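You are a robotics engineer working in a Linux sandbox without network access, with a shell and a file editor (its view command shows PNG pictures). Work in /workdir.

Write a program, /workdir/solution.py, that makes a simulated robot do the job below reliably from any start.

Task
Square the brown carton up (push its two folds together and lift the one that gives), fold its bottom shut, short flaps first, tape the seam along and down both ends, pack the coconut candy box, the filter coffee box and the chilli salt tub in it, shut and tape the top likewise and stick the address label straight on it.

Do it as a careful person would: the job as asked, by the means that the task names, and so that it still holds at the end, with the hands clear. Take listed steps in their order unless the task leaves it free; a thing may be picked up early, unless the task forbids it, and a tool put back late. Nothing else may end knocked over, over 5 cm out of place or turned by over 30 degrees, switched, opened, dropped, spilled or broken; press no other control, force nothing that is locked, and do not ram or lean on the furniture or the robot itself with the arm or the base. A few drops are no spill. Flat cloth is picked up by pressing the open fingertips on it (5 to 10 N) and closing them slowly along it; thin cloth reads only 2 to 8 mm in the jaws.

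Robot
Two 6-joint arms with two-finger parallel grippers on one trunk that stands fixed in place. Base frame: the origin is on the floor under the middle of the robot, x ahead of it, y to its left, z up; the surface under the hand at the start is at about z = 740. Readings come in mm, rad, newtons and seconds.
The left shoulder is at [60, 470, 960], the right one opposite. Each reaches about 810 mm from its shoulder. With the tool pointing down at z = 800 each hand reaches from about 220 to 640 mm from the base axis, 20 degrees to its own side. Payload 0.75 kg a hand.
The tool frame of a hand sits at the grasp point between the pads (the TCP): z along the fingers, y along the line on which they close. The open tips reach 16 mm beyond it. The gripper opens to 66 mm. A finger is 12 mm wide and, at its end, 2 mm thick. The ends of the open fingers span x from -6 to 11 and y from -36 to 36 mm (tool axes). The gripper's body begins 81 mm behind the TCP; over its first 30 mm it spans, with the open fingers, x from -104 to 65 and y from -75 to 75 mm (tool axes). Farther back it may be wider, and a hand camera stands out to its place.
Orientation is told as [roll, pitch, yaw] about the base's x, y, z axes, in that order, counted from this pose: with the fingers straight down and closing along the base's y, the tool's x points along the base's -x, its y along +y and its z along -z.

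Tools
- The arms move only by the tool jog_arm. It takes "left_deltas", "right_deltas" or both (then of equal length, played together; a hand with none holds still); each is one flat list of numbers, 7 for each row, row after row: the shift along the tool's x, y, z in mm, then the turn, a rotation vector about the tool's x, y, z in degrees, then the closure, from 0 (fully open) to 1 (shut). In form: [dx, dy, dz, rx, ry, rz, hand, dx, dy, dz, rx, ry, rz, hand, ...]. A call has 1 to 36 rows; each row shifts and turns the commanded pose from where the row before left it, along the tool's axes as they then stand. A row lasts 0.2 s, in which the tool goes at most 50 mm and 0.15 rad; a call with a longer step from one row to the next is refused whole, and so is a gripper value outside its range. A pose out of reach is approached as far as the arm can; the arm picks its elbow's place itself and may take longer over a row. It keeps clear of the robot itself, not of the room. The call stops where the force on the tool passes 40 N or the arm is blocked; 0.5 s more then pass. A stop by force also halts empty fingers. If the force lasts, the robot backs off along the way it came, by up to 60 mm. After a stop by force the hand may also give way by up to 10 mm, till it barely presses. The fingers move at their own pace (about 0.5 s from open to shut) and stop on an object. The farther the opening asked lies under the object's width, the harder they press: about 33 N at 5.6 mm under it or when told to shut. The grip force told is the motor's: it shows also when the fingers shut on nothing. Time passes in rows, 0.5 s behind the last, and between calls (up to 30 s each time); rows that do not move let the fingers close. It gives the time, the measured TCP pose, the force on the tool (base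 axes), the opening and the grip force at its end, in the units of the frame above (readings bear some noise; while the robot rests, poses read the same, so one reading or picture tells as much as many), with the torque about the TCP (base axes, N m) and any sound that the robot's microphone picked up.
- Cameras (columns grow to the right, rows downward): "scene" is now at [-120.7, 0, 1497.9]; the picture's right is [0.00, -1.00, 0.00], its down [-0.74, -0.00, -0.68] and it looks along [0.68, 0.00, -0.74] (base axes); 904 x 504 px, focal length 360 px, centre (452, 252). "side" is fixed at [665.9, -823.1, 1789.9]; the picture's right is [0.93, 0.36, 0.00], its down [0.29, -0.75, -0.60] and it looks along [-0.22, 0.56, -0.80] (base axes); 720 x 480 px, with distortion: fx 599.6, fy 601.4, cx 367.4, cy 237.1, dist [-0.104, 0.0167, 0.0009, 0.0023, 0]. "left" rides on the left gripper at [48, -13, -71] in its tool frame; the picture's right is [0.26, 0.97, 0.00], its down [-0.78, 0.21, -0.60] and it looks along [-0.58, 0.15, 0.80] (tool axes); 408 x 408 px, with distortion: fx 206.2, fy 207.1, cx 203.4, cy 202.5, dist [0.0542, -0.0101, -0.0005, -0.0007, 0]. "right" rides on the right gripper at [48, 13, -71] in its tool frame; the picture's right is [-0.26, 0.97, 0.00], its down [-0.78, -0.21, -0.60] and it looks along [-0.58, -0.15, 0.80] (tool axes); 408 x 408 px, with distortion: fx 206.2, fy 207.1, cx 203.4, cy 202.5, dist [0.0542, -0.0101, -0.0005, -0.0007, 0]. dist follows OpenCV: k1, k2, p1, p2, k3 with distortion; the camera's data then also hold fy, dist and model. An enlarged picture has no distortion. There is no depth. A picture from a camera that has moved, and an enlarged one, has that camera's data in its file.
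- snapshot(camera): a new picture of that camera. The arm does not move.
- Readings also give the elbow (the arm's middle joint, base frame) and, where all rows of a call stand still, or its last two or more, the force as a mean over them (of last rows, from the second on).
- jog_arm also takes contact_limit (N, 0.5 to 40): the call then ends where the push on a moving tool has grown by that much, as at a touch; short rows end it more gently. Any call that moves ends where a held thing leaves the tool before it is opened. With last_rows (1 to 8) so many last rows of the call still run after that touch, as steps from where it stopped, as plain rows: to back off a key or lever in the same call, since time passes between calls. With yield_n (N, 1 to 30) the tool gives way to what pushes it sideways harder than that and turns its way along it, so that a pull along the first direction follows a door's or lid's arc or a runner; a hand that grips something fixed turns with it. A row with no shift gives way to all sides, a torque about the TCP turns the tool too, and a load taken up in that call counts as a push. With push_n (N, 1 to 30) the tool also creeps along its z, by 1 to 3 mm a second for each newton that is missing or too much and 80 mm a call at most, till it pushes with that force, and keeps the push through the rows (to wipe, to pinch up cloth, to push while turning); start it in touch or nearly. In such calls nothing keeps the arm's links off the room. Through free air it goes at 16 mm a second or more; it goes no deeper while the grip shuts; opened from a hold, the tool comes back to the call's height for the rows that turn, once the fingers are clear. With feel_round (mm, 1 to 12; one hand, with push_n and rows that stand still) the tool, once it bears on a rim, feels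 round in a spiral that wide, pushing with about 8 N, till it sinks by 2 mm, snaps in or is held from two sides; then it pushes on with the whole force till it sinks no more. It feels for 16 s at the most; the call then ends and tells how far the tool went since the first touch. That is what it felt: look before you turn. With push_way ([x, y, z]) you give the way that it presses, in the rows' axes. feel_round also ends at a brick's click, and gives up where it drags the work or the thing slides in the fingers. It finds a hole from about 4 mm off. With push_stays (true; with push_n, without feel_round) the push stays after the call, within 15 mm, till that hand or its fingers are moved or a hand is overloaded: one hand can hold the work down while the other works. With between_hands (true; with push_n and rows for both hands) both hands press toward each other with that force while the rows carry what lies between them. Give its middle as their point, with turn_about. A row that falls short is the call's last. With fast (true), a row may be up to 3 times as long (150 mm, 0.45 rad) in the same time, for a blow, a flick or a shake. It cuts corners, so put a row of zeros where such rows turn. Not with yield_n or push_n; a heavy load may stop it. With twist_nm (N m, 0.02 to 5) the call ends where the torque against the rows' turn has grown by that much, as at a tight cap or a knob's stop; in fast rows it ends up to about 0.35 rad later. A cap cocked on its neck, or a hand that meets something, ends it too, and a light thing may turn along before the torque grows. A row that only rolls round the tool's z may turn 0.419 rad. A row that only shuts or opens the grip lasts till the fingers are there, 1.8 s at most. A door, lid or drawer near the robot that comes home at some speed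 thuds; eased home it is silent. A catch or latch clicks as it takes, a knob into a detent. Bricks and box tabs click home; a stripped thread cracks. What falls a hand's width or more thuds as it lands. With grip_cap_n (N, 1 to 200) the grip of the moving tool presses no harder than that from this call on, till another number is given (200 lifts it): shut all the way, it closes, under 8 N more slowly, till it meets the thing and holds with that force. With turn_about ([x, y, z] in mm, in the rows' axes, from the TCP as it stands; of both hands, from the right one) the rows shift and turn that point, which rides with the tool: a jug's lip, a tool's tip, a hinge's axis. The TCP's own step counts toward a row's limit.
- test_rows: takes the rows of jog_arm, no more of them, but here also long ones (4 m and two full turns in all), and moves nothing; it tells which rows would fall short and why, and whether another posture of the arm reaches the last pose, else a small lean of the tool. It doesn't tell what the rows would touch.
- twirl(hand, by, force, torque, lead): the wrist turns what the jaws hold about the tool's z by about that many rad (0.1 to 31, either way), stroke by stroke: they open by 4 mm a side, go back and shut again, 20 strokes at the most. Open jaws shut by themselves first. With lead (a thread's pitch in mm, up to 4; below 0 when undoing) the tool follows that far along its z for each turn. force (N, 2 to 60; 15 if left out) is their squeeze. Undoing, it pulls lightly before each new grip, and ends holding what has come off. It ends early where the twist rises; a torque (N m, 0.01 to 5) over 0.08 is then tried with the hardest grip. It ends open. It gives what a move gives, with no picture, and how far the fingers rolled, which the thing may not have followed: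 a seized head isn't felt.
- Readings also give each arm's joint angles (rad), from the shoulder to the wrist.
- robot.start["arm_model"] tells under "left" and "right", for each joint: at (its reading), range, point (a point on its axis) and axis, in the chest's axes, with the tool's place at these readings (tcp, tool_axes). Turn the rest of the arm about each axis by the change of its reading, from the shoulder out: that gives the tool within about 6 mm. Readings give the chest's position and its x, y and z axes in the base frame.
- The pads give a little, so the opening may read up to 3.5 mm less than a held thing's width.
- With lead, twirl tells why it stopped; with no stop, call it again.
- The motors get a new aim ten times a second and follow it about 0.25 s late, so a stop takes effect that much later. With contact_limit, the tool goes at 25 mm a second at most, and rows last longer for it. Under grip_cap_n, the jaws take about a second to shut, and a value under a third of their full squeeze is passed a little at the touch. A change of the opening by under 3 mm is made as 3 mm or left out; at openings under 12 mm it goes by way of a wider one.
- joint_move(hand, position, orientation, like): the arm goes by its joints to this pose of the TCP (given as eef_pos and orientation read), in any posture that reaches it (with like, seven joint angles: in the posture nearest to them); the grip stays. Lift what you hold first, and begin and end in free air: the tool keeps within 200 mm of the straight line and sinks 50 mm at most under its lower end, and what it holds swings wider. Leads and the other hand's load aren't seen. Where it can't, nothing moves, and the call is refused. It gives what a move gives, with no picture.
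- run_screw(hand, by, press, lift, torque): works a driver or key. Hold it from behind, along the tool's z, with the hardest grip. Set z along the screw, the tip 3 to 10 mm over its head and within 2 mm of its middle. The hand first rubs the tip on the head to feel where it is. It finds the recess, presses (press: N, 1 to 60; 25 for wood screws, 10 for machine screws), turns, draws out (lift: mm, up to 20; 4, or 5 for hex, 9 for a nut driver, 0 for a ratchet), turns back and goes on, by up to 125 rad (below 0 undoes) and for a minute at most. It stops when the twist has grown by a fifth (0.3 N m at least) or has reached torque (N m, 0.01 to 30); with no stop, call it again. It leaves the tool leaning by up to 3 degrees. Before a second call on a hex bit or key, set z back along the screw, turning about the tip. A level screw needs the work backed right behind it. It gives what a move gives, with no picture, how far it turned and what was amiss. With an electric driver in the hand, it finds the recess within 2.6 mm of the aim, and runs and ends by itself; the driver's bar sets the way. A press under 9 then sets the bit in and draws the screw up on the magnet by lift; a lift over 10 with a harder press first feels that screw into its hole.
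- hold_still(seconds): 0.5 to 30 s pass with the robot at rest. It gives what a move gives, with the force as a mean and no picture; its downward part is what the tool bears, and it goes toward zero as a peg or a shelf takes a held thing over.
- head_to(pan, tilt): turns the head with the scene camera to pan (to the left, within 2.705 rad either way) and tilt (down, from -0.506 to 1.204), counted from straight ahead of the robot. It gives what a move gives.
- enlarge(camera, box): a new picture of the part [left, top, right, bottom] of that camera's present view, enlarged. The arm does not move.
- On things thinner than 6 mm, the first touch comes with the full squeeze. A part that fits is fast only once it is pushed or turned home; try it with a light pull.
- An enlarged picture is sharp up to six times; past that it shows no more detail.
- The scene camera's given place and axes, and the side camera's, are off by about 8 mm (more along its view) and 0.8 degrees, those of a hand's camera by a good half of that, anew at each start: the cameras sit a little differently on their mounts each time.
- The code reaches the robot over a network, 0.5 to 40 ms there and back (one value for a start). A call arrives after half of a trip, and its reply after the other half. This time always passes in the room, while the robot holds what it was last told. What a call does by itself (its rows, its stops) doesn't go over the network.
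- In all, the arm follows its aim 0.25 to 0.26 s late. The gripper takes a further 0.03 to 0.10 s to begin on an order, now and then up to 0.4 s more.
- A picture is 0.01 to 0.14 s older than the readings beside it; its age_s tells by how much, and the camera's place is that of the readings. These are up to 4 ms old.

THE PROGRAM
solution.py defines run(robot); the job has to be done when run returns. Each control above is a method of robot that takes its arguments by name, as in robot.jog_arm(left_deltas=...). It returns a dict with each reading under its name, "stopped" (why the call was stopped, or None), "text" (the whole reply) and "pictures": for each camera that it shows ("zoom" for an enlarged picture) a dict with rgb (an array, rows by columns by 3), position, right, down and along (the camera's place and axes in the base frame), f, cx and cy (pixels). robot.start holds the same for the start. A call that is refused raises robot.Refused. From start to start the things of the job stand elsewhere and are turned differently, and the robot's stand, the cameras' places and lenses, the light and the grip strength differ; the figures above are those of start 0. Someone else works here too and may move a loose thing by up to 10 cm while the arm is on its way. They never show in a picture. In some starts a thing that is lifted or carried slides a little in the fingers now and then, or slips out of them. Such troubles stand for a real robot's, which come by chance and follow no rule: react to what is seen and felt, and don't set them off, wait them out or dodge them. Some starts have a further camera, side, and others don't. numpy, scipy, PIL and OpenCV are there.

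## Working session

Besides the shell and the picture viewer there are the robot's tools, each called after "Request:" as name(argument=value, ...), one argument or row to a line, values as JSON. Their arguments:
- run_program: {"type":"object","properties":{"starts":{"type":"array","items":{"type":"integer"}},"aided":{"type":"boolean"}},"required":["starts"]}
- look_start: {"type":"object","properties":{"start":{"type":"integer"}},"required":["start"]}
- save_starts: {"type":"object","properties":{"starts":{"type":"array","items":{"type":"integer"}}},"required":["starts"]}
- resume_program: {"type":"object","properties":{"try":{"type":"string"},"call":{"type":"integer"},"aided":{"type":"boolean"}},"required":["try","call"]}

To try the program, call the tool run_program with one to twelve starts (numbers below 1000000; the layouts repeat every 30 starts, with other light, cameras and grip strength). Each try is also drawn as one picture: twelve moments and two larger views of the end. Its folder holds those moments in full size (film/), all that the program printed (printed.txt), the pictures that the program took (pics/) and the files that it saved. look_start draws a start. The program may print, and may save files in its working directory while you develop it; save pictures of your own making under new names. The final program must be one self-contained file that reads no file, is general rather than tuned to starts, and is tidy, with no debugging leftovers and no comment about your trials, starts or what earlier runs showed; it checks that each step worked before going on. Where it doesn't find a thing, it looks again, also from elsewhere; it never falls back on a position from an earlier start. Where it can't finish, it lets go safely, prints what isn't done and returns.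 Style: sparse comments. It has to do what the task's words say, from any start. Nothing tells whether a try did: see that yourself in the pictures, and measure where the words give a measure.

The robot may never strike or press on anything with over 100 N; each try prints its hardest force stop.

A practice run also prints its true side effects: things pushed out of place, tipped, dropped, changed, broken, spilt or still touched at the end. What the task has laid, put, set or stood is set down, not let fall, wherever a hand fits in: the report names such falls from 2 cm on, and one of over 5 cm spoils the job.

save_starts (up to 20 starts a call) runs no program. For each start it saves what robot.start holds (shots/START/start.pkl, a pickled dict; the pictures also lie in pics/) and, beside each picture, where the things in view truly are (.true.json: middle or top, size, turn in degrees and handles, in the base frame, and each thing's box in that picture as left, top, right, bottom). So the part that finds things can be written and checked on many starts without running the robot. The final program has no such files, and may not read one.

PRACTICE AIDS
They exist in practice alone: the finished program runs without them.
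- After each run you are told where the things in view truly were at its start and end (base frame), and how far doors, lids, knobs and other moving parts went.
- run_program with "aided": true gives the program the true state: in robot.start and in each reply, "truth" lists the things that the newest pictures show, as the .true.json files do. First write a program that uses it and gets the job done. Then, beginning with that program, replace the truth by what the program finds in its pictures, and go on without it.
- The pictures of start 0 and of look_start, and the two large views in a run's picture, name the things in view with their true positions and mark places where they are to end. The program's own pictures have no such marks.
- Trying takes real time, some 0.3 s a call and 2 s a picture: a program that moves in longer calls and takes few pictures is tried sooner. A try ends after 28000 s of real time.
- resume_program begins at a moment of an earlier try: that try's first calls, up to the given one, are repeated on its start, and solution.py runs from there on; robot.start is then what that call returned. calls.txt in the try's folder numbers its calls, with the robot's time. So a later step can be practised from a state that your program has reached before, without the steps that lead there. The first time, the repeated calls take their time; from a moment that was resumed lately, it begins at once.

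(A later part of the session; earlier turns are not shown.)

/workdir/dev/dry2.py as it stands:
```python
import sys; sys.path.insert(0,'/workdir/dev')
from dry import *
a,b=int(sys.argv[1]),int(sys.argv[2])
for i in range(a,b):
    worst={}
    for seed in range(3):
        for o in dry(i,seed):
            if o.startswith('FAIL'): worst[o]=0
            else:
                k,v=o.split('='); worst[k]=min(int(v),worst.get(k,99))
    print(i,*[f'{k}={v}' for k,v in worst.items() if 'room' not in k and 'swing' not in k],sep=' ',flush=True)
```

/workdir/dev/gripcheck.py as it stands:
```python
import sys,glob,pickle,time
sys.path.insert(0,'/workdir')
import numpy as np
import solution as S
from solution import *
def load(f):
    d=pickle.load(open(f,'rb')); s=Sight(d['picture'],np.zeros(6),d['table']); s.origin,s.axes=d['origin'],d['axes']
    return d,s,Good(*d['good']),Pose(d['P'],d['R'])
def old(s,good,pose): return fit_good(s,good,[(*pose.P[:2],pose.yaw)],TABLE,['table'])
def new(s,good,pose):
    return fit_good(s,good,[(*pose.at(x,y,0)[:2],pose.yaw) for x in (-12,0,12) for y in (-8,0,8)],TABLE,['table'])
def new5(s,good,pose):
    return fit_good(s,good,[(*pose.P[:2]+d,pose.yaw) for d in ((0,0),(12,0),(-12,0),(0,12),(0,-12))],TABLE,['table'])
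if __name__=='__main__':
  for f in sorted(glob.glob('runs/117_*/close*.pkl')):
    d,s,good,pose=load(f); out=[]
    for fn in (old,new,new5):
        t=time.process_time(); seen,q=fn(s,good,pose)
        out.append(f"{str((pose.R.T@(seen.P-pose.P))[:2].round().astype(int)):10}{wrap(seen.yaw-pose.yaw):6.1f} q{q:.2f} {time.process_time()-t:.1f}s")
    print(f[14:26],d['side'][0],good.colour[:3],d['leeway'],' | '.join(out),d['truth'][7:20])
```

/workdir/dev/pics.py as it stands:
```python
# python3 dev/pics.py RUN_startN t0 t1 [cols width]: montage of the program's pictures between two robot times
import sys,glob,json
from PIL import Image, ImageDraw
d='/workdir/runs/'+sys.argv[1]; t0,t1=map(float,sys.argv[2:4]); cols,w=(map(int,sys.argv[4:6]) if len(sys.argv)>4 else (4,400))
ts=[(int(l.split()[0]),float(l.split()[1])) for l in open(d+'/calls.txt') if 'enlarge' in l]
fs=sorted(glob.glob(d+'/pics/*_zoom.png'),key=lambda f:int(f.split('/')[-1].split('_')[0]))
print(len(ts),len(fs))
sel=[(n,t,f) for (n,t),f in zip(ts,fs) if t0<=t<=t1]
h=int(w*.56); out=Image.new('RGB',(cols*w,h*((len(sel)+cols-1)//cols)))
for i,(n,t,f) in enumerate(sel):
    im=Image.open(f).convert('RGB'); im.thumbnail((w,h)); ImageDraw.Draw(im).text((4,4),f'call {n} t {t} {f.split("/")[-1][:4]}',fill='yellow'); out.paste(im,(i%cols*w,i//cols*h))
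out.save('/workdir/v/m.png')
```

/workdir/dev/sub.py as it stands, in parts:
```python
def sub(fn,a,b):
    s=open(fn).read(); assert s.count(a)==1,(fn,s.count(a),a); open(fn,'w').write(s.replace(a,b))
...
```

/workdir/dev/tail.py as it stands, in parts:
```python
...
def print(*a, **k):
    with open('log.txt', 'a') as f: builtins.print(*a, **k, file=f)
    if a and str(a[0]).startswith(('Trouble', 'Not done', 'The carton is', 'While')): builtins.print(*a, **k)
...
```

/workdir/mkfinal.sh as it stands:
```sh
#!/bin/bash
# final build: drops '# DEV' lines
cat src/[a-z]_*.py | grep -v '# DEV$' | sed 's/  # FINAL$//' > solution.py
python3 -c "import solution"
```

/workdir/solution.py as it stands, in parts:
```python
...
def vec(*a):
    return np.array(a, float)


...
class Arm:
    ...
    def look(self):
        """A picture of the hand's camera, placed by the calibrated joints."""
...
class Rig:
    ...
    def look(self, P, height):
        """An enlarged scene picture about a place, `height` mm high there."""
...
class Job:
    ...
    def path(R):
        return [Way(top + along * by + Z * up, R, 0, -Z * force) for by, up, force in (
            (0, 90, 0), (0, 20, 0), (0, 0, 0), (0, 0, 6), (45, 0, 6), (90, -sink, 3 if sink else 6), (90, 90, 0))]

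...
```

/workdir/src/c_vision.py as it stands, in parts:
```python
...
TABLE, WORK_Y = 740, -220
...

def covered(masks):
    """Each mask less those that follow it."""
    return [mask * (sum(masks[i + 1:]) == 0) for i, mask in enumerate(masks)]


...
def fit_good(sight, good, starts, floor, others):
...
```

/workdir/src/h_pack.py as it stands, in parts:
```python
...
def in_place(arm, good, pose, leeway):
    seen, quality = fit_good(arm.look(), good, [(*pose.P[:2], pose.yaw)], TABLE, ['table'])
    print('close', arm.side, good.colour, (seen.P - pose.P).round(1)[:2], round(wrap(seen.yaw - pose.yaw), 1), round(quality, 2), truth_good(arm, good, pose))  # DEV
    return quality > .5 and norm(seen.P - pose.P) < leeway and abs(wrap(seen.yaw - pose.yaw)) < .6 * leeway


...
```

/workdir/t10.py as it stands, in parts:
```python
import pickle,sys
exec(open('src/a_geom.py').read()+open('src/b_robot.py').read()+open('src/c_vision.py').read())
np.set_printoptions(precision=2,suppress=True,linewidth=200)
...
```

```bash
cd /workdir && grep -n "(0, 0), (" src/*.py; grep -n "refus\|stop" -i runs/116_start226/calls.txt runs/116_start222/calls.txt runs/116_start228/calls.txt | head; sed -n 28,112p runs/116_start226/calls.txt | tr '\n' ';'; echo; sed -n 1,168p src/e_erect.py
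```

```text
src/e_erect.py:183:    starts = [(*guess.P[:2] + d, guess.yaw, 90)[:count] for d in ((0, 0), (40, 0), (-40, 0), (0, 40), (0, -40))]
28 34.4 s enlarge;29 35.9 s joint_move;30 35.9 s enlarge;31 37.5 s joint_move;32 37.5 s enlarge;33 38.9 s joint_move;34 38.9 s enlarge;35 40.3 s joint_move;36 40.3 s enlarge;37 43.5 s joint_move;38 43.5 s enlarge;39 45.4 s joint_move;40 45.4 s enlarge;41 46.6 s joint_move;42 48.6 s joint_move;43 51.9 s enlarge;44 52.0 s enlarge;45 52.2 s enlarge;46 52.4 s enlarge;47 52.5 s enlarge;48 52.6 s enlarge;49 52.8 s enlarge;50 53.2 s enlarge;51 54.4 s joint_move;52 56.5 s joint_move;53 57.7 s jog_arm;54 58.8 s joint_move;55 60.3 s joint_move;56 61.1 s jog_arm;57 62.0 s jog_arm;58 62.0 s enlarge;59 64.1 s jog_arm;60 64.8 s jog_arm;61 67.4 s jog_arm;62 68.5 s jog_arm;63 70.6 s jog_arm;64 72.5 s joint_move;65 74.6 s jog_arm;66 75.8 s joint_move;67 75.8 s enlarge;68 76.2 s enlarge;69 77.8 s joint_move;70 79.6 s joint_move;71 80.3 s jog_arm;72 82.2 s joint_move;73 83.5 s joint_move;74 84.4 s jog_arm;75 85.7 s jog_arm;76 85.7 s enlarge;77 87.4 s jog_arm;78 88.2 s jog_arm;79 88.9 s jog_arm;80 89.7 s jog_arm;81 90.4 s jog_arm;82 91.1 s jog_arm;83 91.8 s jog_arm;84 93.4 s jog_arm;85 93.4 s enlarge;86 97.0 s jog_arm;87 98.3 s jog_arm;88 102.3 s jog_arm;89 102.3 s enlarge;90 107.1 s jog_arm;91 109.9 s jog_arm;92 110.8 s jog_arm;93 110.8 s enlarge;94 113.4 s jog_arm;95 115.1 s joint_move;96 117.2 s jog_arm;97 118.2 s joint_move;98 118.2 s enlarge;99 120.2 s joint_move;100 122.0 s joint_move;101 123.2 s jog_arm;102 124.9 s joint_move;103 126.1 s joint_move;104 127.3 s jog_arm;105 127.4 s enlarge;106 128.6 s jog_arm;107 130.5 s jog_arm;108 135.6 s jog_arm;109 136.5 s jog_arm;110 138.6 s jog_arm;111 140.2 s joint_move;112 142.3 s jog_arm;


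# ---------------------------------------------------------------- squaring the carton up

CRACKED, SQUARE = 10, 80


def see_lying(job, corners, free=(0, 1, 2, 3)):
    guess = [np.r_[job.lying[:3], corner, 0] for corner in corners]
    job.lying = find_lying(job.rig.look(vec(job.lying[0], job.lying[1] - 40, TABLE + 60), 420), guess, list(free))
    print('lying', job.lying.round(1), truth_lying(job))  # DEV
    return Pose(vec(*job.lying[:2], TABLE), Rz(job.lying[2])), job.lying[3]


def at_folds(flat, force, angle, lean, radius=164):
    """The left fingertips at the left fold, the right ones at the right fold when its wall has risen by that angle."""
    anchor, P = flat.at(0, 113, 0), flat.at(0, -110 - radius * cos(angle), 1 + radius * sin(angle))
    return (Way(anchor, flat.R @ frame(vec(0, -sin(24), -cos(24)), -X), 0, flat.R @ vec(0, -force, -6)),
            Way(P, flat.R @ aimed(90, 90 - lean), 0, unit(anchor - P) * force))


def beside_folds(flat, by, z):
    return [Way(w.P + flat.R @ vec(0, by * s, z), w.R, 0) for w, s in zip(at_folds(flat, 0, 0, 28), (1, -1))]


def roomiest_place(job):
    def worth(P):
        flat = Pose(P, np.eye(3))
        outline = flat.place(cuboid(range(-131, 132, 26), (113, -274), (5,)))
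        leaning = flat.place(cuboid(range(-131, 132, 26), (113,), (0,)))
        hands = [*beside_folds(flat, 12, 0), chock(flat, 0, 12), chock(flat, 91), chock(flat, 91, 30, 1),
                 *at_ends(Pose(P + Z * 127, flat.R), 130, 5, -90)]
        swept = np.vstack([outline, *[leaning + (Y + Z) * d for d in (30, 60, 80)], *map(hand_points, hands)])
        room = clearance(swept, obstacles(job))
        return min(room, 20) - abs(P[1] + 130) / 20 - abs(P[0] - job.work[0] - 10) / 10

    xs = np.arange(max(335, job.edge + 80), 425, 10)
    return max((vec(x, y, TABLE) for x in xs for y in range(-220, -59, 5)), key=worth)


def make_room(job):
    """Slide the flat carton, under two fingertips, to where both folds can be got at."""
    rig, goal = job.rig, roomiest_place(job)
    print('goal', goal, [round(clearance(hand_points(w), obstacles(job))) for w in beside_folds(Pose(goal, np.eye(3)), 12, 0)])  # DEV

    def presses(pose, heights=(TABLE + 16,) * 2, force=ZERO):
        dip = np.interp(pose.P[1], (-200, -80), (52, 78))
        return (Way(pose.at(0, 80, heights[0] - TABLE), pose.R @ aimed(-60, dip), 0, force),
                Way(pose.at(0, -225, heights[1] - TABLE), pose.R @ aimed(45, 88), 0, force))

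    for attempt in range(4):
        flat = see_flat(job)
        print('flat', job.lying.round(1), truth_lying(job))  # DEV
        if norm(flat.P - goal) < 12 + 6 * attempt and abs(flat.yaw) < 4 + 2 * attempt:
            return
        stations = [Pose(flat.P + (goal - flat.P) * u, Rz(flat.yaw * (1 - u))) for u in np.linspace(0, 1, 5)]
        drag = unit(goal - flat.P) * 2.5
        rig.enter([raised(presses(flat), 95)] + [presses(station) for station in stations])
        rig.both(raised(presses(flat), 30))
        if norm(see_flat(job).P - flat.P) < 15:
            rig.both(presses(flat), presses(flat, force=-Z * 9), step=12)
            rig.settle(*rig.arms)
            heights = [arm.goal.P[2] for arm in rig.arms]
            print('settled', vec(*heights) - TABLE, lags(job))  # DEV
            rig.both(*[presses(station, heights, drag - Z * 9) for station in stations], step=12, turn=.05, hold=1)
            rig.both(raised(presses(stations[-1]), 10), step=15)
        rig.withdraw()
    raise Failed('the flat carton did not slide')


def crack(job):
    """Push the two folds together and lift the right one until the walls have parted."""
    rig, left = job.rig, job.left
    flat = see_flat(job)

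    def pairs(*stages):
        return [at_folds(flat, *stage) for stage in stages]

    rig.enter([beside_folds(flat, 14, 130), beside_folds(flat, 14, 0), *pairs((0, 12, 4), (0, 66, 15))])
    rig.both(beside_folds(flat, 14, 45))
    if norm(see_flat(job).P - flat.P) > 8:
        raise Failed('the carton has been moved')
    rig.both(beside_folds(flat, 14, 12), step=15)
    if not job.touches:
        touch_table(job)
        rig.both([Way(arm.now.P + Z * 3) for arm in rig.arms])
        flat = see_flat(job)
    rig.both(beside_folds(flat, 12, 2.5), beside_folds(flat, -2, 2), *pairs((10, 0, 28)), step=4)
    print('pushed', lags(job))  # DEV
    rig.both(*pairs((10, 12, 28)), step=10)
    for sweep in range(6):
        rig.both(*pairs(*[(16 + 2 * sweep, 12, lean) for lean in np.linspace(30, 4, 16)[::1 - sweep % 2 * 2]]), turn=.05)
        print('sweep', sweep, lags(job))  # DEV
        if left.now.P[1] < left.goal.P[1] - 18:
            break
        if see_lying(job, (2, 8, 15), range(5))[1] > 8:
            rig.both(*pairs((12, 25, 15), (8, 40, 15), (6, 55, 15), (5, 66, 15)), step=15, hold=8)
            print('top', lags(job), truth_lying(job))  # DEV
            rig.both(*pairs((5, 55, 15), (4, 40, 15), (3, 28, 15), (0, 24, 15, 185)), step=15)
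            job.right.shift(flat.R @ vec(0, -20, 30))
            if see_lying(job, (2, 20, 35, 50))[1] < CRACKED:
                raise Failed('the carton fell flat again')
            return
    rig.both(*pairs((5, 0, 28)), beside_folds(flat, 14, 10), step=10)
    raise Failed('the folds did not give')


def notch(wall, angle, beyond=0, push=0, down=0):
    """The right hand astride the raised fold, pushing it towards the left fold and down.

    The fingers open as the corner does, for their tips would not slide on it.
    """
    fold = wall.at(0, -113 - (160 + beyond) * cos(angle), 6 + (160 + beyond) * sin(angle))
    slope = max(angle, 58)
    upper, lower = wall.R @ Y * 42, wall.R @ vec(0, cos(slope), -sin(slope)) * 22
    R = frame(np.cross(upper - lower, wall.R @ X), wall.R @ -X)
    return Way(fold + (upper + lower) / 2, R, norm(upper - lower), unit(wall.at(0, HALF_LENGTH, 0) - fold) * push - Z * down)


def chock(wall, angle, away=0, up=0, push=0):
    """The left fingertips behind the left fold, leaning out of the way of its wall."""
    z = np.interp(angle, (62, 91), (1.5, 12))
    return Way(wall.at(0, 117 + away, z + up), wall.R @ aimed(-90, min(70, 147 - angle)) @ Rz(180), 40,
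               wall.R @ vec(0, 1, .6 * (angle < 65)) * -push)


def square(job):
    """Raise the wall well past upright and keep it there a while, so that it springs back to square."""
    rig, left, right = job.rig, job.left, job.right
    rig.withdraw()
    wall, corner = see_lying(job, (job.lying[3],))
    first = notch(wall, corner, 4)
    near = chock(wall, corner, 12, 14), first.moved(wall.R @ vec(0, -30, 15))
    rise = [(chock(wall, angle, push=push), notch(wall, angle, 0, push, down)) for angle, push, down in (
        (30, 10, 0), (42, 8, 0), (52, 6, 0), (62, 5, 1), (72, 5, 2), (82, 5, 2), (91, 5, 3), (91, 5, 14)) if angle > corner]
    upright = chock(wall, 91, 30, 1), notch(wall, 100, 0, 2, 15)
    over = [notch(wall, angle, 0, 1, down) for angle, down in ((112, 12), (124, 9), (136, 7))]
    back = [notch(wall, *stage).opened(62) for stage in ((122, 6), (110, 11), (95, 20), (85, 35), (75, 70))]
    rig.enter([raised(near, 80)] + rise + [upright])
    if norm(see_lying(job, (corner,))[0].P - wall.P) > 8:
        raise Failed('the carton has been moved')
    rig.both(near)
    rig.both((chock(wall, corner, 10, 2), first), (chock(wall, corner, push=3), first), step=7)
    rig.both(*rise, step=12)
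    print('risen', lags(job), truth_lying(job))  # DEV
    rig.both(upright, step=12)
    print('upright', lags(job), truth_lying(job))  # DEV
    left.go(chock(wall, 91, 45, 40), chock(wall, 91, 110, 110), step=20)
    left.park()
    right.go(over[0], step=12)
    print('past', lags(job))  # DEV
    if see_lying(job, (40, 70, 90, 112))[1] > 100:
        right.go(*over[1:], step=12)
        rig.wait(8)
        print('over', lags(job), truth_lying(job))  # DEV
        right.go(*back[:2], step=15)
    right.go(*back[2:], step=15)
    if see_lying(job, (25, 45, 75, 90, 105))[1] < SQUARE:
        raise Failed('the carton is not square')


def square_up(job):
    if not job.tries or see_lying(job, (2, 20, 45, 70, 95))[1] < CRACKED:
        make_room(job)
        crack(job)
    if job.lying[3] < SQUARE:
        square(job)
```

```bash
cd /workdir && sed -n 1,115p src/b_robot.py; sed -n 138,278p src/b_robot.py
```

```text
# ---------------------------------------------------------------- motion

class Way(namedtuple('Way', 'P R gap F', defaults=(None, None, None, ZERO))):
    """A waypoint: place of the working point, tool axes, opening and force to exert."""

    def moved(self, shift):
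        return self._replace(P=self.P + shift)

    def backed(self, by):
        return self.moved(-by * self.R[:, 2])

    def pushing(self, force):
        return self._replace(F=force)

    def opened(self, gap):
        return self._replace(gap=gap)

    def after(self, last):
        return Way(*(old if new is None else new for new, old in zip(self, last)))

    def towards(self, end, rows):
        turn = rotvec(self.R.T @ end.R)
        return [Way(self.P + (end.P - self.P) * u, self.R @ rot(turn * u), end.gap, self.F + (end.F - self.F) * u)
                for u in np.arange(1, rows + 1) / rows]


def raised(ways, by):
    return [way.moved(Z * by) for way in ways]


class Arm:
    """One arm, in calibrated coordinates: `zero` is what its joint readings lack, `mount` what its base's place lacks."""

    def __init__(self, rig, side, reply):
        self.rig, self.side = rig, side
        self.outward = Y if side == 'left' else -Y
        self.zero, self.mount, self.sense = np.zeros(6), ZERO, np.zeros(6)
        self.point, self.load = TIP, (ZERO, ZERO)
        self.goal, self.held = Way(gap=OPEN), None
        self.table_colour = find_table_colour(reply['pictures'][side]['rgb'])
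        self.read(reply)
        self.resync()

    def read(self, reply):
        self.motors = np.delete(vec(*reply[self.side + '_joint angles']), 2) * JOINT_SIGN[self.side]
        self.told = (vec(*reply[self.side + '_eef_pos']),
                     Rotation.from_euler('xyz', reply[self.side + '_orientation']).as_matrix() @ DOWN)
        self.gap = reply[self.side + '_grip_width']

    def way_at(self, q):
        p, R = chain(self.side, q)[:2]
        return Way(p + self.mount + R @ self.point, R, self.goal.gap)

    def tcp(self, way):
        return way.P - way.R @ self.point - self.mount, way.R

    @property
    def now(self):
        return self.way_at(self.motors + self.zero)

    @property
    def miss(self):
        return norm(self.now.P - self.goal.P)

    def resync(self):
        self.sent, self.plan, self.goal = self.told, self.motors + self.zero, self.now

    def work_with(self, point):
        self.goal = self.goal.moved(self.goal.R @ (point - self.point))
        self.point = point

    def rows_to(self, start, end, step, turn):
        shift = max(norm(end.P - start.P), norm(end.P - start.P - (end.R - start.R) @ self.point))
        angle, force = norm(rotvec(start.R.T @ end.R)), norm(end.F - start.F)
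        return max(1, math.ceil(max(shift / step, angle / turn, force / min(4, .4 * step))))

    def room(self, q, ways):
        """The least room (rad) that the joints keep on the way from q through the waypoints."""
        least, last = 1, self.way_at(q)
        for way in ways:
            way = way.after(last)
            for w in last.towards(way, self.rows_to(last, way, 20, .07)):
                following = nearest_posture(self.side, *self.tcp(w), q)
                if following is None:
                    return -9
                least = min(least, (following - LOW).min(), (HIGH - following).min(), .7 - np.abs(following - q).max())
                q = following
            last = way
        return least

    def best_posture(self, ways):
        options = [(self.room(q, ways), q) for q in postures(self.side, *self.tcp(ways[0]))]
        return max(options, key=lambda o: min(o[0], .3) + .02 * (o[1][4] > 0), default=(-9, None))

    def joints(self, way, q):
        q = nearest_posture(self.side, *self.tcp(way), q)
        if q is None or (q < LOW - .03).any() or (q > HIGH).any():
            raise Failed(f'the {self.side} arm cannot reach {way.P.round()}')
        return q

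    def row(self, way):
        """The next jog row; its aim leads the waypoint by what the soft joints will yield."""
        q = self.joints(way, self.plan)
        self.sense = np.clip(self.sense + (q - self.plan) / .01, -1, 1)
        self.plan, self.goal = q, way
        effort = torques(self.side, q, self.point, way.F) + torques(self.side, q, *self.load)
        p, R = chain(self.side, q - self.zero - lag(self.side, q, self.sense) + effort / STIFFNESS)[:2]
        p0, R0 = self.sent
        shift, turn = R0.T @ (p - p0), rotvec(R0.T @ R)
        shift, turn = shift / max(1, norm(shift) / 49.5), turn / max(1, norm(turn) / .148)
        self.sent = p0 + R0 @ shift, R0 @ rot(turn)
        return [float(v) for v in (*shift, *turn / DEG, 1 - way.gap / OPEN)]


    def check_hold(self):
        if self.held and self.gap < self.held[1]:
            (name, _), self.held = self.held, None
            raise Failed(f'the {name} has slipped out of the fingers')

    def jump(self, q, splits=2):
        """Go to a posture by the joints, in halves if the whole move is refused."""
        p, R = chain(self.side, q - self.zero)[:2]
        try:
            reply = self.rig.call('joint_move', hand=self.side, position=p.tolist(),
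                                  orientation=Rotation.from_matrix(R @ DOWN).as_euler('xyz').tolist(),
                                  like=np.insert((q - self.zero) * JOINT_SIGN[self.side], 2, 0).tolist())
        except Failed:
            print('refused', self.side, self.plan, q, splits)  # DEV
            if not splits:
                raise
            self.jump((self.plan + q) / 2, splits - 1)
            return self.jump(q, splits - 1)
        if reply['stopped']:
            self.resync()
            raise Failed(f'the {self.side} arm was stopped: {reply["stopped"]}')
        self.sense = np.clip(self.sense + (q - self.plan) / .01, -1, 1)
        self.sent, self.plan, self.goal = (p, R), q, self.way_at(q)

    @property
    def parked(self):
        return np.abs(self.plan[:3] - PARKED).max() < .05

    def withdraw(self):
        """Stop pressing, draw the empty hand back and up, and park it."""
        self.load = ZERO, ZERO
        self.work_with(TIP)
        if self.parked:
            return
        here = self.now
        for back, up in ((30, 110), (60, 50), (80, 0), (0, 40)):
            way = here.backed(back).moved(Z * up)
            if self.room(self.plan, [here, way]) > 0:
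                self.go(here, way, step=20)
                break
        else:
            self.rig.call('jog_arm', **{self.side + '_deltas': [0, 0, -20, 0, 0, 0, 1 - here.gap / OPEN] * 4})
            self.resync()
        self.park()

    def park(self):
        if not self.parked:
            self.jump(np.r_[PARKED, self.plan[3:]])

    def enter(self, ways):
        """Come from the parking place to the first waypoint, in a posture that can follow the others."""
        room, q = self.best_posture(ways)
        if room < 0:
            raise Failed(f'the {self.side} arm has no way through {[w.P.round().tolist() for w in ways]}')
        self.park()
        self.jump(np.r_[PARKED, q[3:]])
        self.jump(q)
        self.go(ways[0])


class Rig:
    """Both arms and the cameras."""

    def __init__(self, robot):
        self.robot = robot
        self.left, self.right = self.arms = [Arm(self, side, robot.start) for side in ('left', 'right')]
        self.camera_error = np.zeros(6)
        self.wide = self.table_colour = None

    def call(self, tool, **arguments):
        try:
            reply = getattr(self.robot, tool)(**arguments)
        except self.robot.Refused as refusal:
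            raise Failed(f'{tool} was refused: {refusal}') from None
        if 'left_eef_pos' in reply:
            for arm in self.arms:
                arm.read(reply)
        return reply

    def wait(self, seconds):
        self.call('hold_still', seconds=seconds)

    def play(self, paths, step=34, turn=.12, hold=0, **options):
        """Move the arms through equally many waypoints each, at most `step` and `turn` a row."""
        arms, rows = list(paths), []
        last, qs = [arm.goal for arm in arms], [arm.plan for arm in arms]
        for ends in zip(*paths.values()):
            ends = [way.after(old) for way, old in zip(ends, last)]
            count = max(arm.rows_to(old, way, step, turn) for arm, old, way in zip(arms, last, ends))
            for ways in zip(*[old.towards(way, count) for old, way in zip(last, ends)]):
                following = [arm.joints(way, q) for arm, way, q in zip(arms, ways, qs)]
                parts = 1 + int(np.abs(np.subtract(following, qs)).max() / .22)
                rows += zip(*[old.towards(way, parts) for old, way in zip(last, ways)])
                last, qs = ways, following
        rows += [rows[-1]] * hold
        for _ in range(4 + len(rows) // 36):
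            reply = self.call('jog_arm', **options, **{
                arm.side + '_deltas': [v for ways in rows[:36] for v in arm.row(ways[i])] for i, arm in enumerate(arms)})
            stop = reply['stopped'] or 'as far as the arm can' in reply['text'] and 'a pose is out of reach'
            lost = stop and 'left the tool' in stop
            if lost and any(arm.held for arm in arms):
                self.wait(1)
            for arm in arms * bool(stop):
                arm.resync()
            for arm in arms:
                arm.check_hold()
            done = lost and re.search(r'row (\d+)', stop)
            if stop and not done:
                break
            rows = rows[min(int(done.group(1)), len(rows) - 1) if stop else 36:]
            if not rows:
                return
        raise Failed(stop)

    def settle(self, *arms, widest=math.inf):
        """Let the pressing hands go on until they bear on something with just their force, or are pried that far open."""
        for _ in range(8):
            misses = [unit(arm.goal.F) * ((arm.now.P - arm.goal.P) @ unit(arm.goal.F)) for arm in arms]
            if max(map(norm, misses)) < 1.5 or any(arm.gap > widest for arm in arms):
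                break
            self.play({arm: [arm.goal.moved(miss)] for arm, miss in zip(arms, misses)})

    def both(self, *pairs, **options):
        self.play(dict(zip(self.arms, zip(*pairs))), **options)

    def enter(self, pairs):
        for arm, ways in zip(self.arms, zip(*pairs)):
            arm.enter(ways)

    def park(self):
        for arm in self.arms:
            arm.park()

    def withdraw(self):
        for arm in self.arms:
            arm.withdraw()

    def face(self, pan, tilt):
        self.call('head_to', pan=pan, tilt=tilt)
        self.wide = Sight(self.call('snapshot', camera='scene')['pictures']['scene'], self.camera_error)
```

```bash
cd /workdir && python3 dev/pics.py 116_start226 50 165 5 380; sed -n 112,135p runs/116_start226/calls.txt | tr '\n' ';'; echo; grep -h "refused" runs/1[01]*/log.txt | sort | uniq -c | sort -rn | head -20; grep -l "was refused" runs/*/printed.txt | tr '\n' ' '; for s in 222 228; do echo; echo $s; awk '$2>400 && $2<600' runs/116_start$s/calls.txt | awk '{printf "%s %s %s; ", $1,$2,substr($4,1,3) $5 $6}' | sed 's/[0-9]* [0-9.]* enl; //g' | cut -c1-2500; done
```

```text
135 135
112 142.3 s jog_arm;113 143.5 s joint_move;114 143.5 s enlarge;115 144.0 s enlarge;116 145.0 s joint_move;117 146.6 s joint_move;118 147.3 s jog_arm;119 148.3 s joint_move;120 149.5 s joint_move;121 150.7 s jog_arm;122 150.8 s enlarge;123 151.9 s jog_arm;124 153.9 s jog_arm;125 158.6 s jog_arm;126 160.2 s jog_arm;127 162.4 s jog_arm;128 163.7 s joint_move;129 165.3 s jog_arm;130 165.3 s enlarge;131 167.8 s jog_arm;132 176.3 s hold_still;133 178.1 s jog_arm;134 180.6 s jog_arm;135 180.6 s enlarge;
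      1 refused right [0 -0.35 1.6 0 1.55 0.932] [0 -0.35 1.6 -0.8 -1.5 -0.8] 2
      1 refused left [0 -0.35 1.6 1.221 -1.026 -0.8397] [0 -0.35 1.6 -1.493 0.8149 1.851] 2
      1 refused left [0 -0.35 1.6 1.121 -1.018 -0.7223] [0 -0.35 1.6 -1.596 0.7435 1.946] 2
      1 refused left [0 -0.35 1.6 -0.7944 0.6491 -1.672] [0 -0.35 1.6 0.5686 -1.067 1.272] 2
      1 refused left [0 -0.35 1.6 -0.7732 0.6551 -1.712] [0 -0.35 1.6 0.5658 -1.048 1.264] 2
      1 refused left [0 -0.35 1.6 -0.7721 0.6766 -1.689] [0 -0.35 1.6 0.5892 -1.048 1.248] 2
      1 refused left [0 -0.35 1.6 -0.7137 0.6799 -1.815] [0 -0.35 1.6 0.509 -0.9719 1.266] 2
      1 refused left [0 -0.35 1.6 -0.6644 0.6742 -1.926] [0 -0.35 1.6 0.4444 -0.9104 1.287] 2
runs/068_start17/printed.txt runs/082_start3/printed.txt runs/085_start18/printed.txt runs/091_start72/printed.txt runs/116_start222/printed.txt runs/116_start228/printed.txt 
222
268 400.2 joi; 269 401.6 joi; 270 402.4 jog; 272 403.7 jog; 273 405.7 jog; 274 406.8 jog; 275 414.7 jog; 276 416.8 jog; 277 418.8 jog; 278 419.9 jog; 280 422.2 jog; 281 423.8 joi; 282 425.9 jog; 283 427.2 joi; 289 431.1 joi; 290 433.1 joi; 291 433.8 jog; 292 436.5 jog; 294 438.1 jog; 295 438.8 jog; 296 441.4 jog; 298 446.3 jog; 300 448.6 jog; 301 450.6 jog; 302 451.9 jog; 303 455.1 jog; 304 457.2 jog; 305 458.8 joi; 310 461.5 joi; 311 463.1 joi; 312 464.3 jog; 313 465.7 jog; 315 467.5 jog; 316 468.5 jog; 317 471.0 jog; 319 474.8 jog; 320 477.1 jog; 321 478.5 jog; 322 480.0 jog; 323 482.1 jog; 324 483.9 joi; 329 485.4 joi; 330 487.3 joi; 331 488.6 jog; 332 491.3 jog; 334 492.9 jog; 335 493.6 jog; 336 495.9 jog; 338 500.9 jog; 340 503.3 jog; 341 505.0 jog; 342 506.4 jog; 343 509.5 jog; 344 511.6 jog; 345 513.3 joi; 349 516.4 joi; 350 518.0 joi; 351 518.7 jog; 352 520.0 jog; 354 521.6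 jog; 355 522.3 jog; 356 524.5 jog; 358 528.7 jog; 359 531.0 jog; 360 532.3 jog; 361 533.9 jog; 362 536.0 jog; 363 537.8 joi; 367 540.2 joi; 368 541.9 joi; 369 542.6 jog; 370 546.6 jog; 372 548.1 jog; 373 548.9 jog; 374 551.0 jog; 376 558.2 jog; 378 560.5 jog; 379 562.3 jog; 380 563.6 jog; 381 566.6 jog; 382 568.5 jog; 383 569.5 joi; 384 570.2 jog; 385 571.6 joi; 388 575.4 joi; 389 577.1 joi; 390 578.4 jog; 391 580.0 joi; 392 581.5 joi; 393 582.7 jog; 395 583.8 jog; 396 586.7 jog; 397 590.2 hol; 398 592.6 jog; 400 594.2 joi; 401 597.1 joi; 402 598.3 joi; 403 599.5 jog; 

228
272 400.3 jog; 274 401.5 jog; 275 403.5 jog; 276 404.6 jog; 277 412.4 jog; 278 414.5 jog; 279 416.4 jog; 280 417.6 jog; 282 419.9 jog; 283 421.5 joi; 284 423.6 jog; 285 424.8 joi; 291 429.3 joi; 292 430.8 joi; 293 432.0 jog; 294 433.3 jog; 296 434.8 jog; 297 436.1 jog; 298 438.3 jog; 299 439.7 joi; 305 441.2 joi; 306 442.8 joi; 307 443.5 jog; 308 444.8 jog; 310 446.3 jog; 311 447.0 jog; 312 449.6 jog; 314 453.9 jog; 315 456.2 jog; 316 457.6 jog; 317 459.1 jog; 318 461.2 jog; 319 463.0 joi; 325 466.6 joi; 326 468.5 joi; 327 469.2 jog; 328 471.9 jog; 330 473.5 jog; 331 474.2 jog; 332 476.7 jog; 334 481.5 jog; 336 483.8 jog; 337 485.7 jog; 338 487.0 jog; 339 490.1 jog; 340 492.2 jog; 341 493.8 joi; 346 495.8 joi; 347 497.2 joi; 348 498.5 jog; 349 499.8 jog; 351 501.3 jog; 352 502.2 jog; 353 504.6 jog; 355 508.7 jog; 356 511.0 jog; 357 512.3 jog; 358 513.9 jog; 359 516.0 jog; 360 517.8 joi; 365 519.2 joi; 366 521.1 joi; 367 521.8 jog; 368 524.5 jog; 370 526.3 jog; 371 527.2 jog; 372 529.7 jog; 374 534.7 jog; 376 537.0 jog; 377 538.7 jog; 378 540.0 jog; 379 543.1 jog; 380 545.3 jog; 381 546.9 joi; 385 548.8 joi; 386 550.4 joi; 387 551.1 jog; 388 552.4 jog; 390 554.0 jog; 391 554.7 jog; 392 556.8 jog; 394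 560.1 jog; 395 562.5 jog; 396 563.8 jog; 397 565.3 jog; 398 567.4 jog; 399 569.2 joi; 403 571.5 joi; 404 573.1 joi; 405 573.8 jog; 406 577.8 jog; 408 579.3 jog; 409 580.0 jog; 410 582.1 jog; 412 589.3 jog; 414 591.6 jog; 415 593.3 jog; 416 595.5 jog; 417 598.4 jog; 
```

View /workdir/v/m.png

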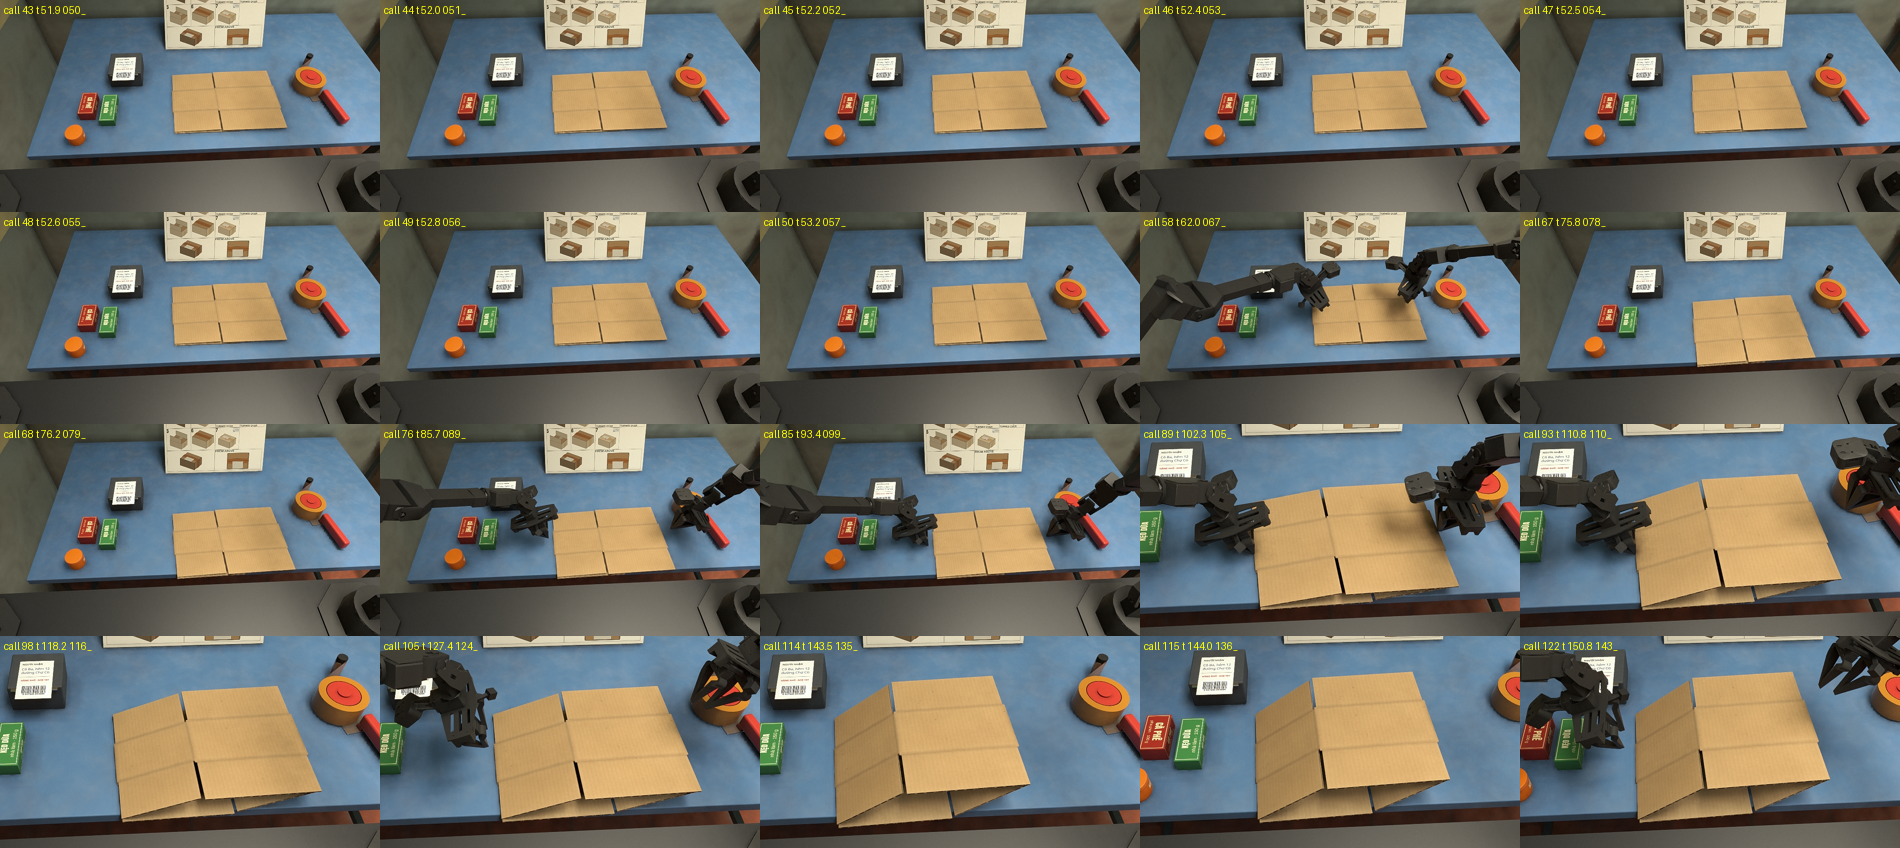

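```bash
cd /workdir && python3 - <<'E'
import sys; sys.path.insert(0,'dev')
from sub import sub
sub('src/e_erect.py', """    starts = [(*guess.P[:2] + d, guess.yaw, 90)[:count] for d in ((0, 0), (40, 0), (-40, 0), (0, 40), (0, -40))]
""", """    starts = [(*start, 90)[:count] for start in around(guess, 40)]
""")
sub('src/h_pack.py', "fit_good(arm.look(), good, [(*pose.P[:2], pose.yaw)], TABLE, ['table'])", "fit_good(arm.look(), good, around(pose, 12), TABLE, ['table'])")
sub('src/c_vision.py', """def covered(masks):
""", """def around(pose, by):
    \"\"\"Starts for a fit: the pose's x, y and yaw, and the same shifted to four sides.\"\"\"
    return [(*pose.P[:2] + by * vec(*side), pose.yaw) for side in ((0, 0), (1, 0), (-1, 0), (0, 1), (0, -1))]


def covered(masks):
""")
E
./mkfinal.sh && diff keep/sol_116.py solution.py; grep -n "around" solution.py; python3 - <<'E'
import sys,glob; sys.path[:0]=['/workdir','/workdir/dev']
from gripcheck import *
class A:
    def __init__(s,x): s.look=lambda: x
r={}
for f in sorted(glob.glob('/workdir/runs/117_*/close*.pkl')):
    d,s,good,pose=load(f); r[f[-21:]]=bool(S.in_place(A(s),good,pose,d['leeway']))
print(sum(r.values()),len(r),[k for k,v in r.items() if not v])
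E
(timeout 500 python3 dev/dry2.py 0 4 & timeout 500 python3 dev/dry2.py 15 19; wait); ./mkfinal.sh; cp solution.py keep/sol_118.py; cp -r src keep/src_118; grep -c DEV solution.py; awk 'length>130' solution.py | wc -l
```

```text
560a561,565
> def around(pose, by):
>     """Starts for a fit: the pose's x, y and yaw, and the same shifted to four sides."""
>     return [(*pose.P[:2] + by * vec(*side), pose.yaw) for side in ((0, 0), (1, 0), (-1, 0), (0, 1), (0, -1))]
> 
> 
1194c1199
<     starts = [(*guess.P[:2] + d, guess.yaw, 90)[:count] for d in ((0, 0), (40, 0), (-40, 0), (0, 40), (0, -40))]
---
>     starts = [(*start, 90)[:count] for start in around(guess, 40)]
1906c1911
<     seen, quality = fit_good(arm.look(), good, [(*pose.P[:2], pose.yaw)], TABLE, ['table'])
---
>     seen, quality = fit_good(arm.look(), good, around(pose, 12), TABLE, ['table'])
561:def around(pose, by):
1199:    starts = [(*start, 90)[:count] for start in around(guess, 40)]
1911:    seen, quality = fit_good(arm.look(), good, around(pose, 12), TABLE, ['table'])
52 53 ['start226/close364.pkl']
15 1square_up.square.l-things=3
0 3shut.crease/jump.r-jumpbox=5 5turn_over.turn_over.r-things=0 1square_up.square.l-things=1
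16 6pack.pick.l-things=2
1 1square_up.crack.r-things=-6 3shut.crease/jump.r-jumpbox=5
17
2 1square_up.crack.l-things=3 1square_up.square.l-things=3
18
3 1square_up.square.l-things=0
0
0
```

Request:
run_program(
  starts=[230,231,232,233,234,235,236,237,238,239,240,241],
)

```text
start 230: the program ran to its end; ended at 870 s after 577 calls; force stops 0; side effects: none; picture: runs/118_start230/film.png
truly, at the start (base frame, mm): brown carton middle [354.0, -7.0, 742.0], turned -80.0 degrees; coconut candy box middle [364.0, 169.0, 757.0], turned 8.0 degrees; brown carton inside top [311.0, -15.0, 823.0], turned -80.0 degrees; filter coffee box middle [436.0, 292.0, 760.0], turned 129.0 degrees; chilli salt tub middle [524.0, 111.0, 763.0], turned 138.0 degrees; address label middle [643.0, 206.0, 815.0], turned -98.0 degrees; brown carton back wall middle [383.0, -164.0, 751.0], turned to 178.0 degrees (shut 90.0, open 0.0); brown carton back bottom flap middle [293.0, -181.0, 751.0], turned to 0.0 degrees (shut 90.0, open 0.0); brown carton front bottom flap middle [265.0, -23.0, 742.0], turned to 0.0 degrees (shut 90.0, open 0.0); brown carton left wall middle [349.0, 23.0, 748.0], turned to 2.0 degrees (shut 90.0, open 0.0); brown carton left bottom flap middle [263.0, 7.0, 748.0], turned to 0.0 degrees (shut 90.0, open 0.0); brown carton back top flap middle [473.0, -148.0, 751.0], turned to 0.0 degrees (shut 90.0, open 0.0); brown carton front top flap middle [444.0, 9.0, 742.0], turned to 0.0 degrees (shut 90.0, open 0.0); brown carton left top flap middle [435.0, 38.0, 748.0], turned to 0.0 degrees (shut 90.0, open 0.0); label feeder middle [669.0, 202.0, 777.0], turned -98.0 degrees; leaflet middle [702.0, -139.0, 873.0], turned -90.0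 degrees
truly, at the end (base frame, mm): brown carton middle [449.0, -212.0, 792.0], turned -90.0 degrees; coconut candy box middle [387.0, -151.0, 764.0], turned 1.0 degrees; brown carton inside top [368.0, -211.0, 748.0], turned -90.0 degrees; filter coffee box middle [401.0, -216.0, 765.0], turned -2.0 degrees; chilli salt tub middle [317.0, -211.0, 766.0], turned -12.0 degrees; address label middle [328.0, -208.0, 845.0], turned 180.0 degrees; brown carton right top flap middle [368.0, -280.0, 838.0], turned to 92.3 degrees (shut 90.0, open 0.0); brown carton front top flap middle [409.0, -211.0, 843.0], turned to 90.2 degrees (shut 90.0, open 0.0); brown carton back top flap middle [326.0, -207.0, 843.0], turned to 90.3 degrees (shut 90.0, open 0.0); brown carton right wall middle [366.0, -321.0, 792.0], turned to 91.1 degrees (shut 90.0, open 0.0)
truly, parts that move: brown carton back wall turns from 90 (shut) to 0 (open) degrees: 178 at the start, 45 to 178 on the way, 88.9 at the end; brown carton back bottom flap turns from 90 (shut) to 0 (open) degrees: 0 at the start, 0 to 90.9 on the way, 90 at the end; brown carton front bottom flap turns from 90 (shut) to 0 (open) degrees: 0 at the start, 0 to 90.3 on the way, 90 at the end; brown carton left wall turns from 90 (shut) to 0 (open) degrees: 2 at the start, 2 to 135 on the way, 91.1 at the end; brown carton left bottom flap turns from 90 (shut) to 0 (open) degrees: 0 at the start, 0 to 105.8 on the way, 89.7 at the end; brown carton back top flap turns from 90 (shut) to 0 (open) degrees: 0 at the start, -0.8 to 90.4 on the way, 90.3 at the end; brown carton front top flap turns from 90 (shut) to 0 (open) degrees: 0 at the start, -1.5 to 90.4 on the way, 90.2 at the end; brown carton left top flap turns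 from 90 (shut) to 0 (open) degrees: 0 at the start, -0.5 to 106.1 on the way, 90 at the end
The carton is packed, taped and labelled.

start 231: the program ran to its end; ended at 878 s after 581 calls; force stops 0; side effects: none; picture: runs/118_start231/film.png
truly, at the start (base frame, mm): brown carton middle [450.0, -120.0, 742.0], turned -90.0 degrees; coconut candy box middle [370.0, 60.0, 757.0], turned 0.0 degrees; brown carton inside top [405.0, -120.0, 823.0], turned -90.0 degrees; filter coffee box middle [360.0, 145.0, 760.0], turned 0.0 degrees; chilli salt tub middle [314.0, 313.0, 763.0], turned 159.0 degrees; address label middle [555.0, 160.0, 815.0], turned -90.0 degrees; brown carton front bottom flap middle [359.0, -120.0, 742.0], turned to 0.0 degrees (shut 90.0, open 0.0); brown carton left bottom flap middle [363.0, -90.0, 748.0], turned to 0.0 degrees (shut 90.0, open 0.0); brown carton left wall middle [450.0, -90.0, 748.0], turned to 2.0 degrees (shut 90.0, open 0.0); brown carton back bottom flap middle [359.0, -280.0, 751.0], turned to 0.0 degrees (shut 90.0, open 0.0); brown carton back wall middle [450.0, -280.0, 751.0], turned to 178.0 degrees (shut 90.0, open 0.0); brown carton right bottom flap middle [363.0, -310.0, 745.0], turned to -0.0 degrees (shut 90.0, open 0.0); brown carton left top flap middle [537.0, -90.0, 748.0], turned to 0.0 degrees (shut 90.0, open 0.0); brown carton front top flap middle [541.0, -120.0, 742.0], turned to 0.0 degrees (shut 90.0, open 0.0); brown carton right wall middle [450.0, -310.0, 745.0], turned to 2.0 degrees (shut 90.0, open 0.0); brown carton back top flap middle [541.0, -280.0, 751.0], turned to 0.0 degrees (shut 90.0, open 0.0)
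truly, at the end (base frame, mm): brown carton middle [453.0, -206.0, 792.0], turned -91.0 degrees; coconut candy box middle [387.0, -145.0, 764.0], turned -1.0 degrees; brown carton inside top [371.0, -205.0, 748.0], turned -91.0 degrees; filter coffee box middle [406.0, -209.0, 765.0], turned 180.0 degrees; chilli salt tub middle [322.0, -207.0, 767.0], turned 8.0 degrees; address label middle [331.0, -200.0, 845.0], turned 179.0 degrees; brown carton right top flap middle [371.0, -275.0, 838.0], turned to 92.1 degrees (shut 90.0, open 0.0); brown carton front top flap middle [412.0, -206.0, 843.0], turned to 90.2 degrees (shut 90.0, open 0.0); brown carton back top flap middle [330.0, -202.0, 843.0], turned to 90.3 degrees (shut 90.0, open 0.0); brown carton right wall middle [370.0, -316.0, 792.0], turned to 90.9 degrees (shut 90.0, open 0.0); brown carton left top flap middle [371.0, -133.0, 839.0], turned to 90.0 degrees (shut 90.0, open 0.0)
truly, parts that move: brown carton front bottom flap turns from 90 (shut) to 0 (open) degrees: 0 at the start, -0.1 to 90.3 on the way, 90 at the end; brown carton left bottom flap turns from 90 (shut) to 0 (open) degrees: 0 at the start, 0 to 105.5 on the way, 89.7 at the end; brown carton left wall turns from 90 (shut) to 0 (open) degrees: 2 at the start, 2 to 135 on the way, 90.9 at the end; brown carton back bottom flap turns from 90 (shut) to 0 (open) degrees: 0 at the start, -0.5 to 90.4 on the way, 90 at the end; brown carton back wall turns from 90 (shut) to 0 (open) degrees: 178 at the start, 45 to 178 on the way, 89.1 at the end; brown carton right bottom flap turns from 90 (shut) to 0 (open) degrees: -0 at the start, -0 to 158.2 on the way, 89.7 at the end; brown carton left top flap turns from 90 (shut) to 0 (open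) degrees: 0 at the start, -0.6 to 105.7 on the way, 90 at the end; brown carton front top flap turns from 90 (shut) to 0 (open) degrees: 0 at the start, -1 to 90.4 on the way, 90.2 at the end
Trouble packing the goods: the filter coffee box has been moved.
The carton is packed, taped and labelled.

start 232: the program ran to its end; ended at 880 s after 589 calls; force stops 0; side effects: none; picture: runs/118_start232/film.png
truly, at the start (base frame, mm): brown carton middle [450.0, -120.0, 742.0], turned -90.0 degrees; coconut candy box middle [384.0, 58.0, 757.0], turned 0.0 degrees; brown carton inside top [405.0, -120.0, 823.0], turned -90.0 degrees; filter coffee box middle [560.0, 37.0, 760.0], turned 5.0 degrees; chilli salt tub middle [381.0, 291.0, 763.0], turned -164.0 degrees; address label middle [555.0, 160.0, 815.0], turned -90.0 degrees; brown carton left bottom flap middle [363.0, -90.0, 748.0], turned to 0.0 degrees (shut 90.0, open 0.0); brown carton front bottom flap middle [359.0, -120.0, 742.0], turned to 0.0 degrees (shut 90.0, open 0.0); brown carton left wall middle [450.0, -90.0, 748.0], turned to 2.0 degrees (shut 90.0, open 0.0); label feeder middle [581.0, 160.0, 777.0], turned -90.0 degrees; brown carton back bottom flap middle [359.0, -280.0, 751.0], turned to 0.0 degrees (shut 90.0, open 0.0); brown carton back wall middle [450.0, -280.0, 751.0], turned to 178.0 degrees (shut 90.0, open 0.0); brown carton left top flap middle [537.0, -90.0, 748.0], turned to 0.0 degrees (shut 90.0, open 0.0); brown carton right bottom flap middle [363.0, -310.0, 745.0], turned to -0.0 degrees (shut 90.0, open 0.0); brown carton front top flap middle [541.0, -120.0, 742.0], turned to 0.0 degrees (shut 90.0, open 0.0); brown carton right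 wall middle [450.0, -310.0, 745.0], turned to 2.0 degrees (shut 90.0, open 0.0)
truly, at the end (base frame, mm): brown carton middle [440.0, -207.0, 792.0], turned -93.0 degrees; coconut candy box middle [377.0, -142.0, 764.0], turned 0.0 degrees; brown carton inside top [358.0, -203.0, 748.0], turned -93.0 degrees; filter coffee box middle [392.0, -208.0, 765.0], turned -3.0 degrees; chilli salt tub middle [305.0, -197.0, 767.0], turned 43.0 degrees; address label middle [318.0, -199.0, 845.0], turned 177.0 degrees; brown carton right top flap middle [356.0, -273.0, 837.0], turned to 93.6 degrees (shut 90.0, open 0.0); brown carton front top flap middle [399.0, -205.0, 843.0], turned to 90.3 degrees (shut 90.0, open 0.0); brown carton back top flap middle [317.0, -198.0, 843.0], turned to 90.3 degrees (shut 90.0, open 0.0); brown carton right wall middle [353.0, -313.0, 792.0], turned to 91.3 degrees (shut 90.0, open 0.0)
truly, parts that move: brown carton left bottom flap turns from 90 (shut) to 0 (open) degrees: 0 at the start, 0 to 107.5 on the way, 89.7 at the end; brown carton front bottom flap turns from 90 (shut) to 0 (open) degrees: 0 at the start, 0 to 90.3 on the way, 90 at the end; brown carton left wall turns from 90 (shut) to 0 (open) degrees: 2 at the start, 2 to 135 on the way, 91.3 at the end; brown carton back bottom flap turns from 90 (shut) to 0 (open) degrees: 0 at the start, 0 to 90.8 on the way, 90 at the end; brown carton back wall turns from 90 (shut) to 0 (open) degrees: 178 at the start, 45 to 178 on the way, 88.7 at the end; brown carton left top flap turns from 90 (shut) to 0 (open) degrees: 0 at the start, -0.4 to 106 on the way, 90 at the end; brown carton right bottom flap turns from 90 (shut) to 0 (open) degrees: -0 at the start, -0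 to 159.9 on the way, 89.7 at the end; brown carton front top flap turns from 90 (shut) to 0 (open) degrees: 0 at the start, -2.3 to 90.5 on the way, 90.3 at the end
Trouble packing the goods: the coconut candy box has been moved.
The carton is packed, taped and labelled.

start 233: the program ran to its end; ended at 903 s after 596 calls; force stops 0; side effects: none; picture: runs/118_start233/film.png
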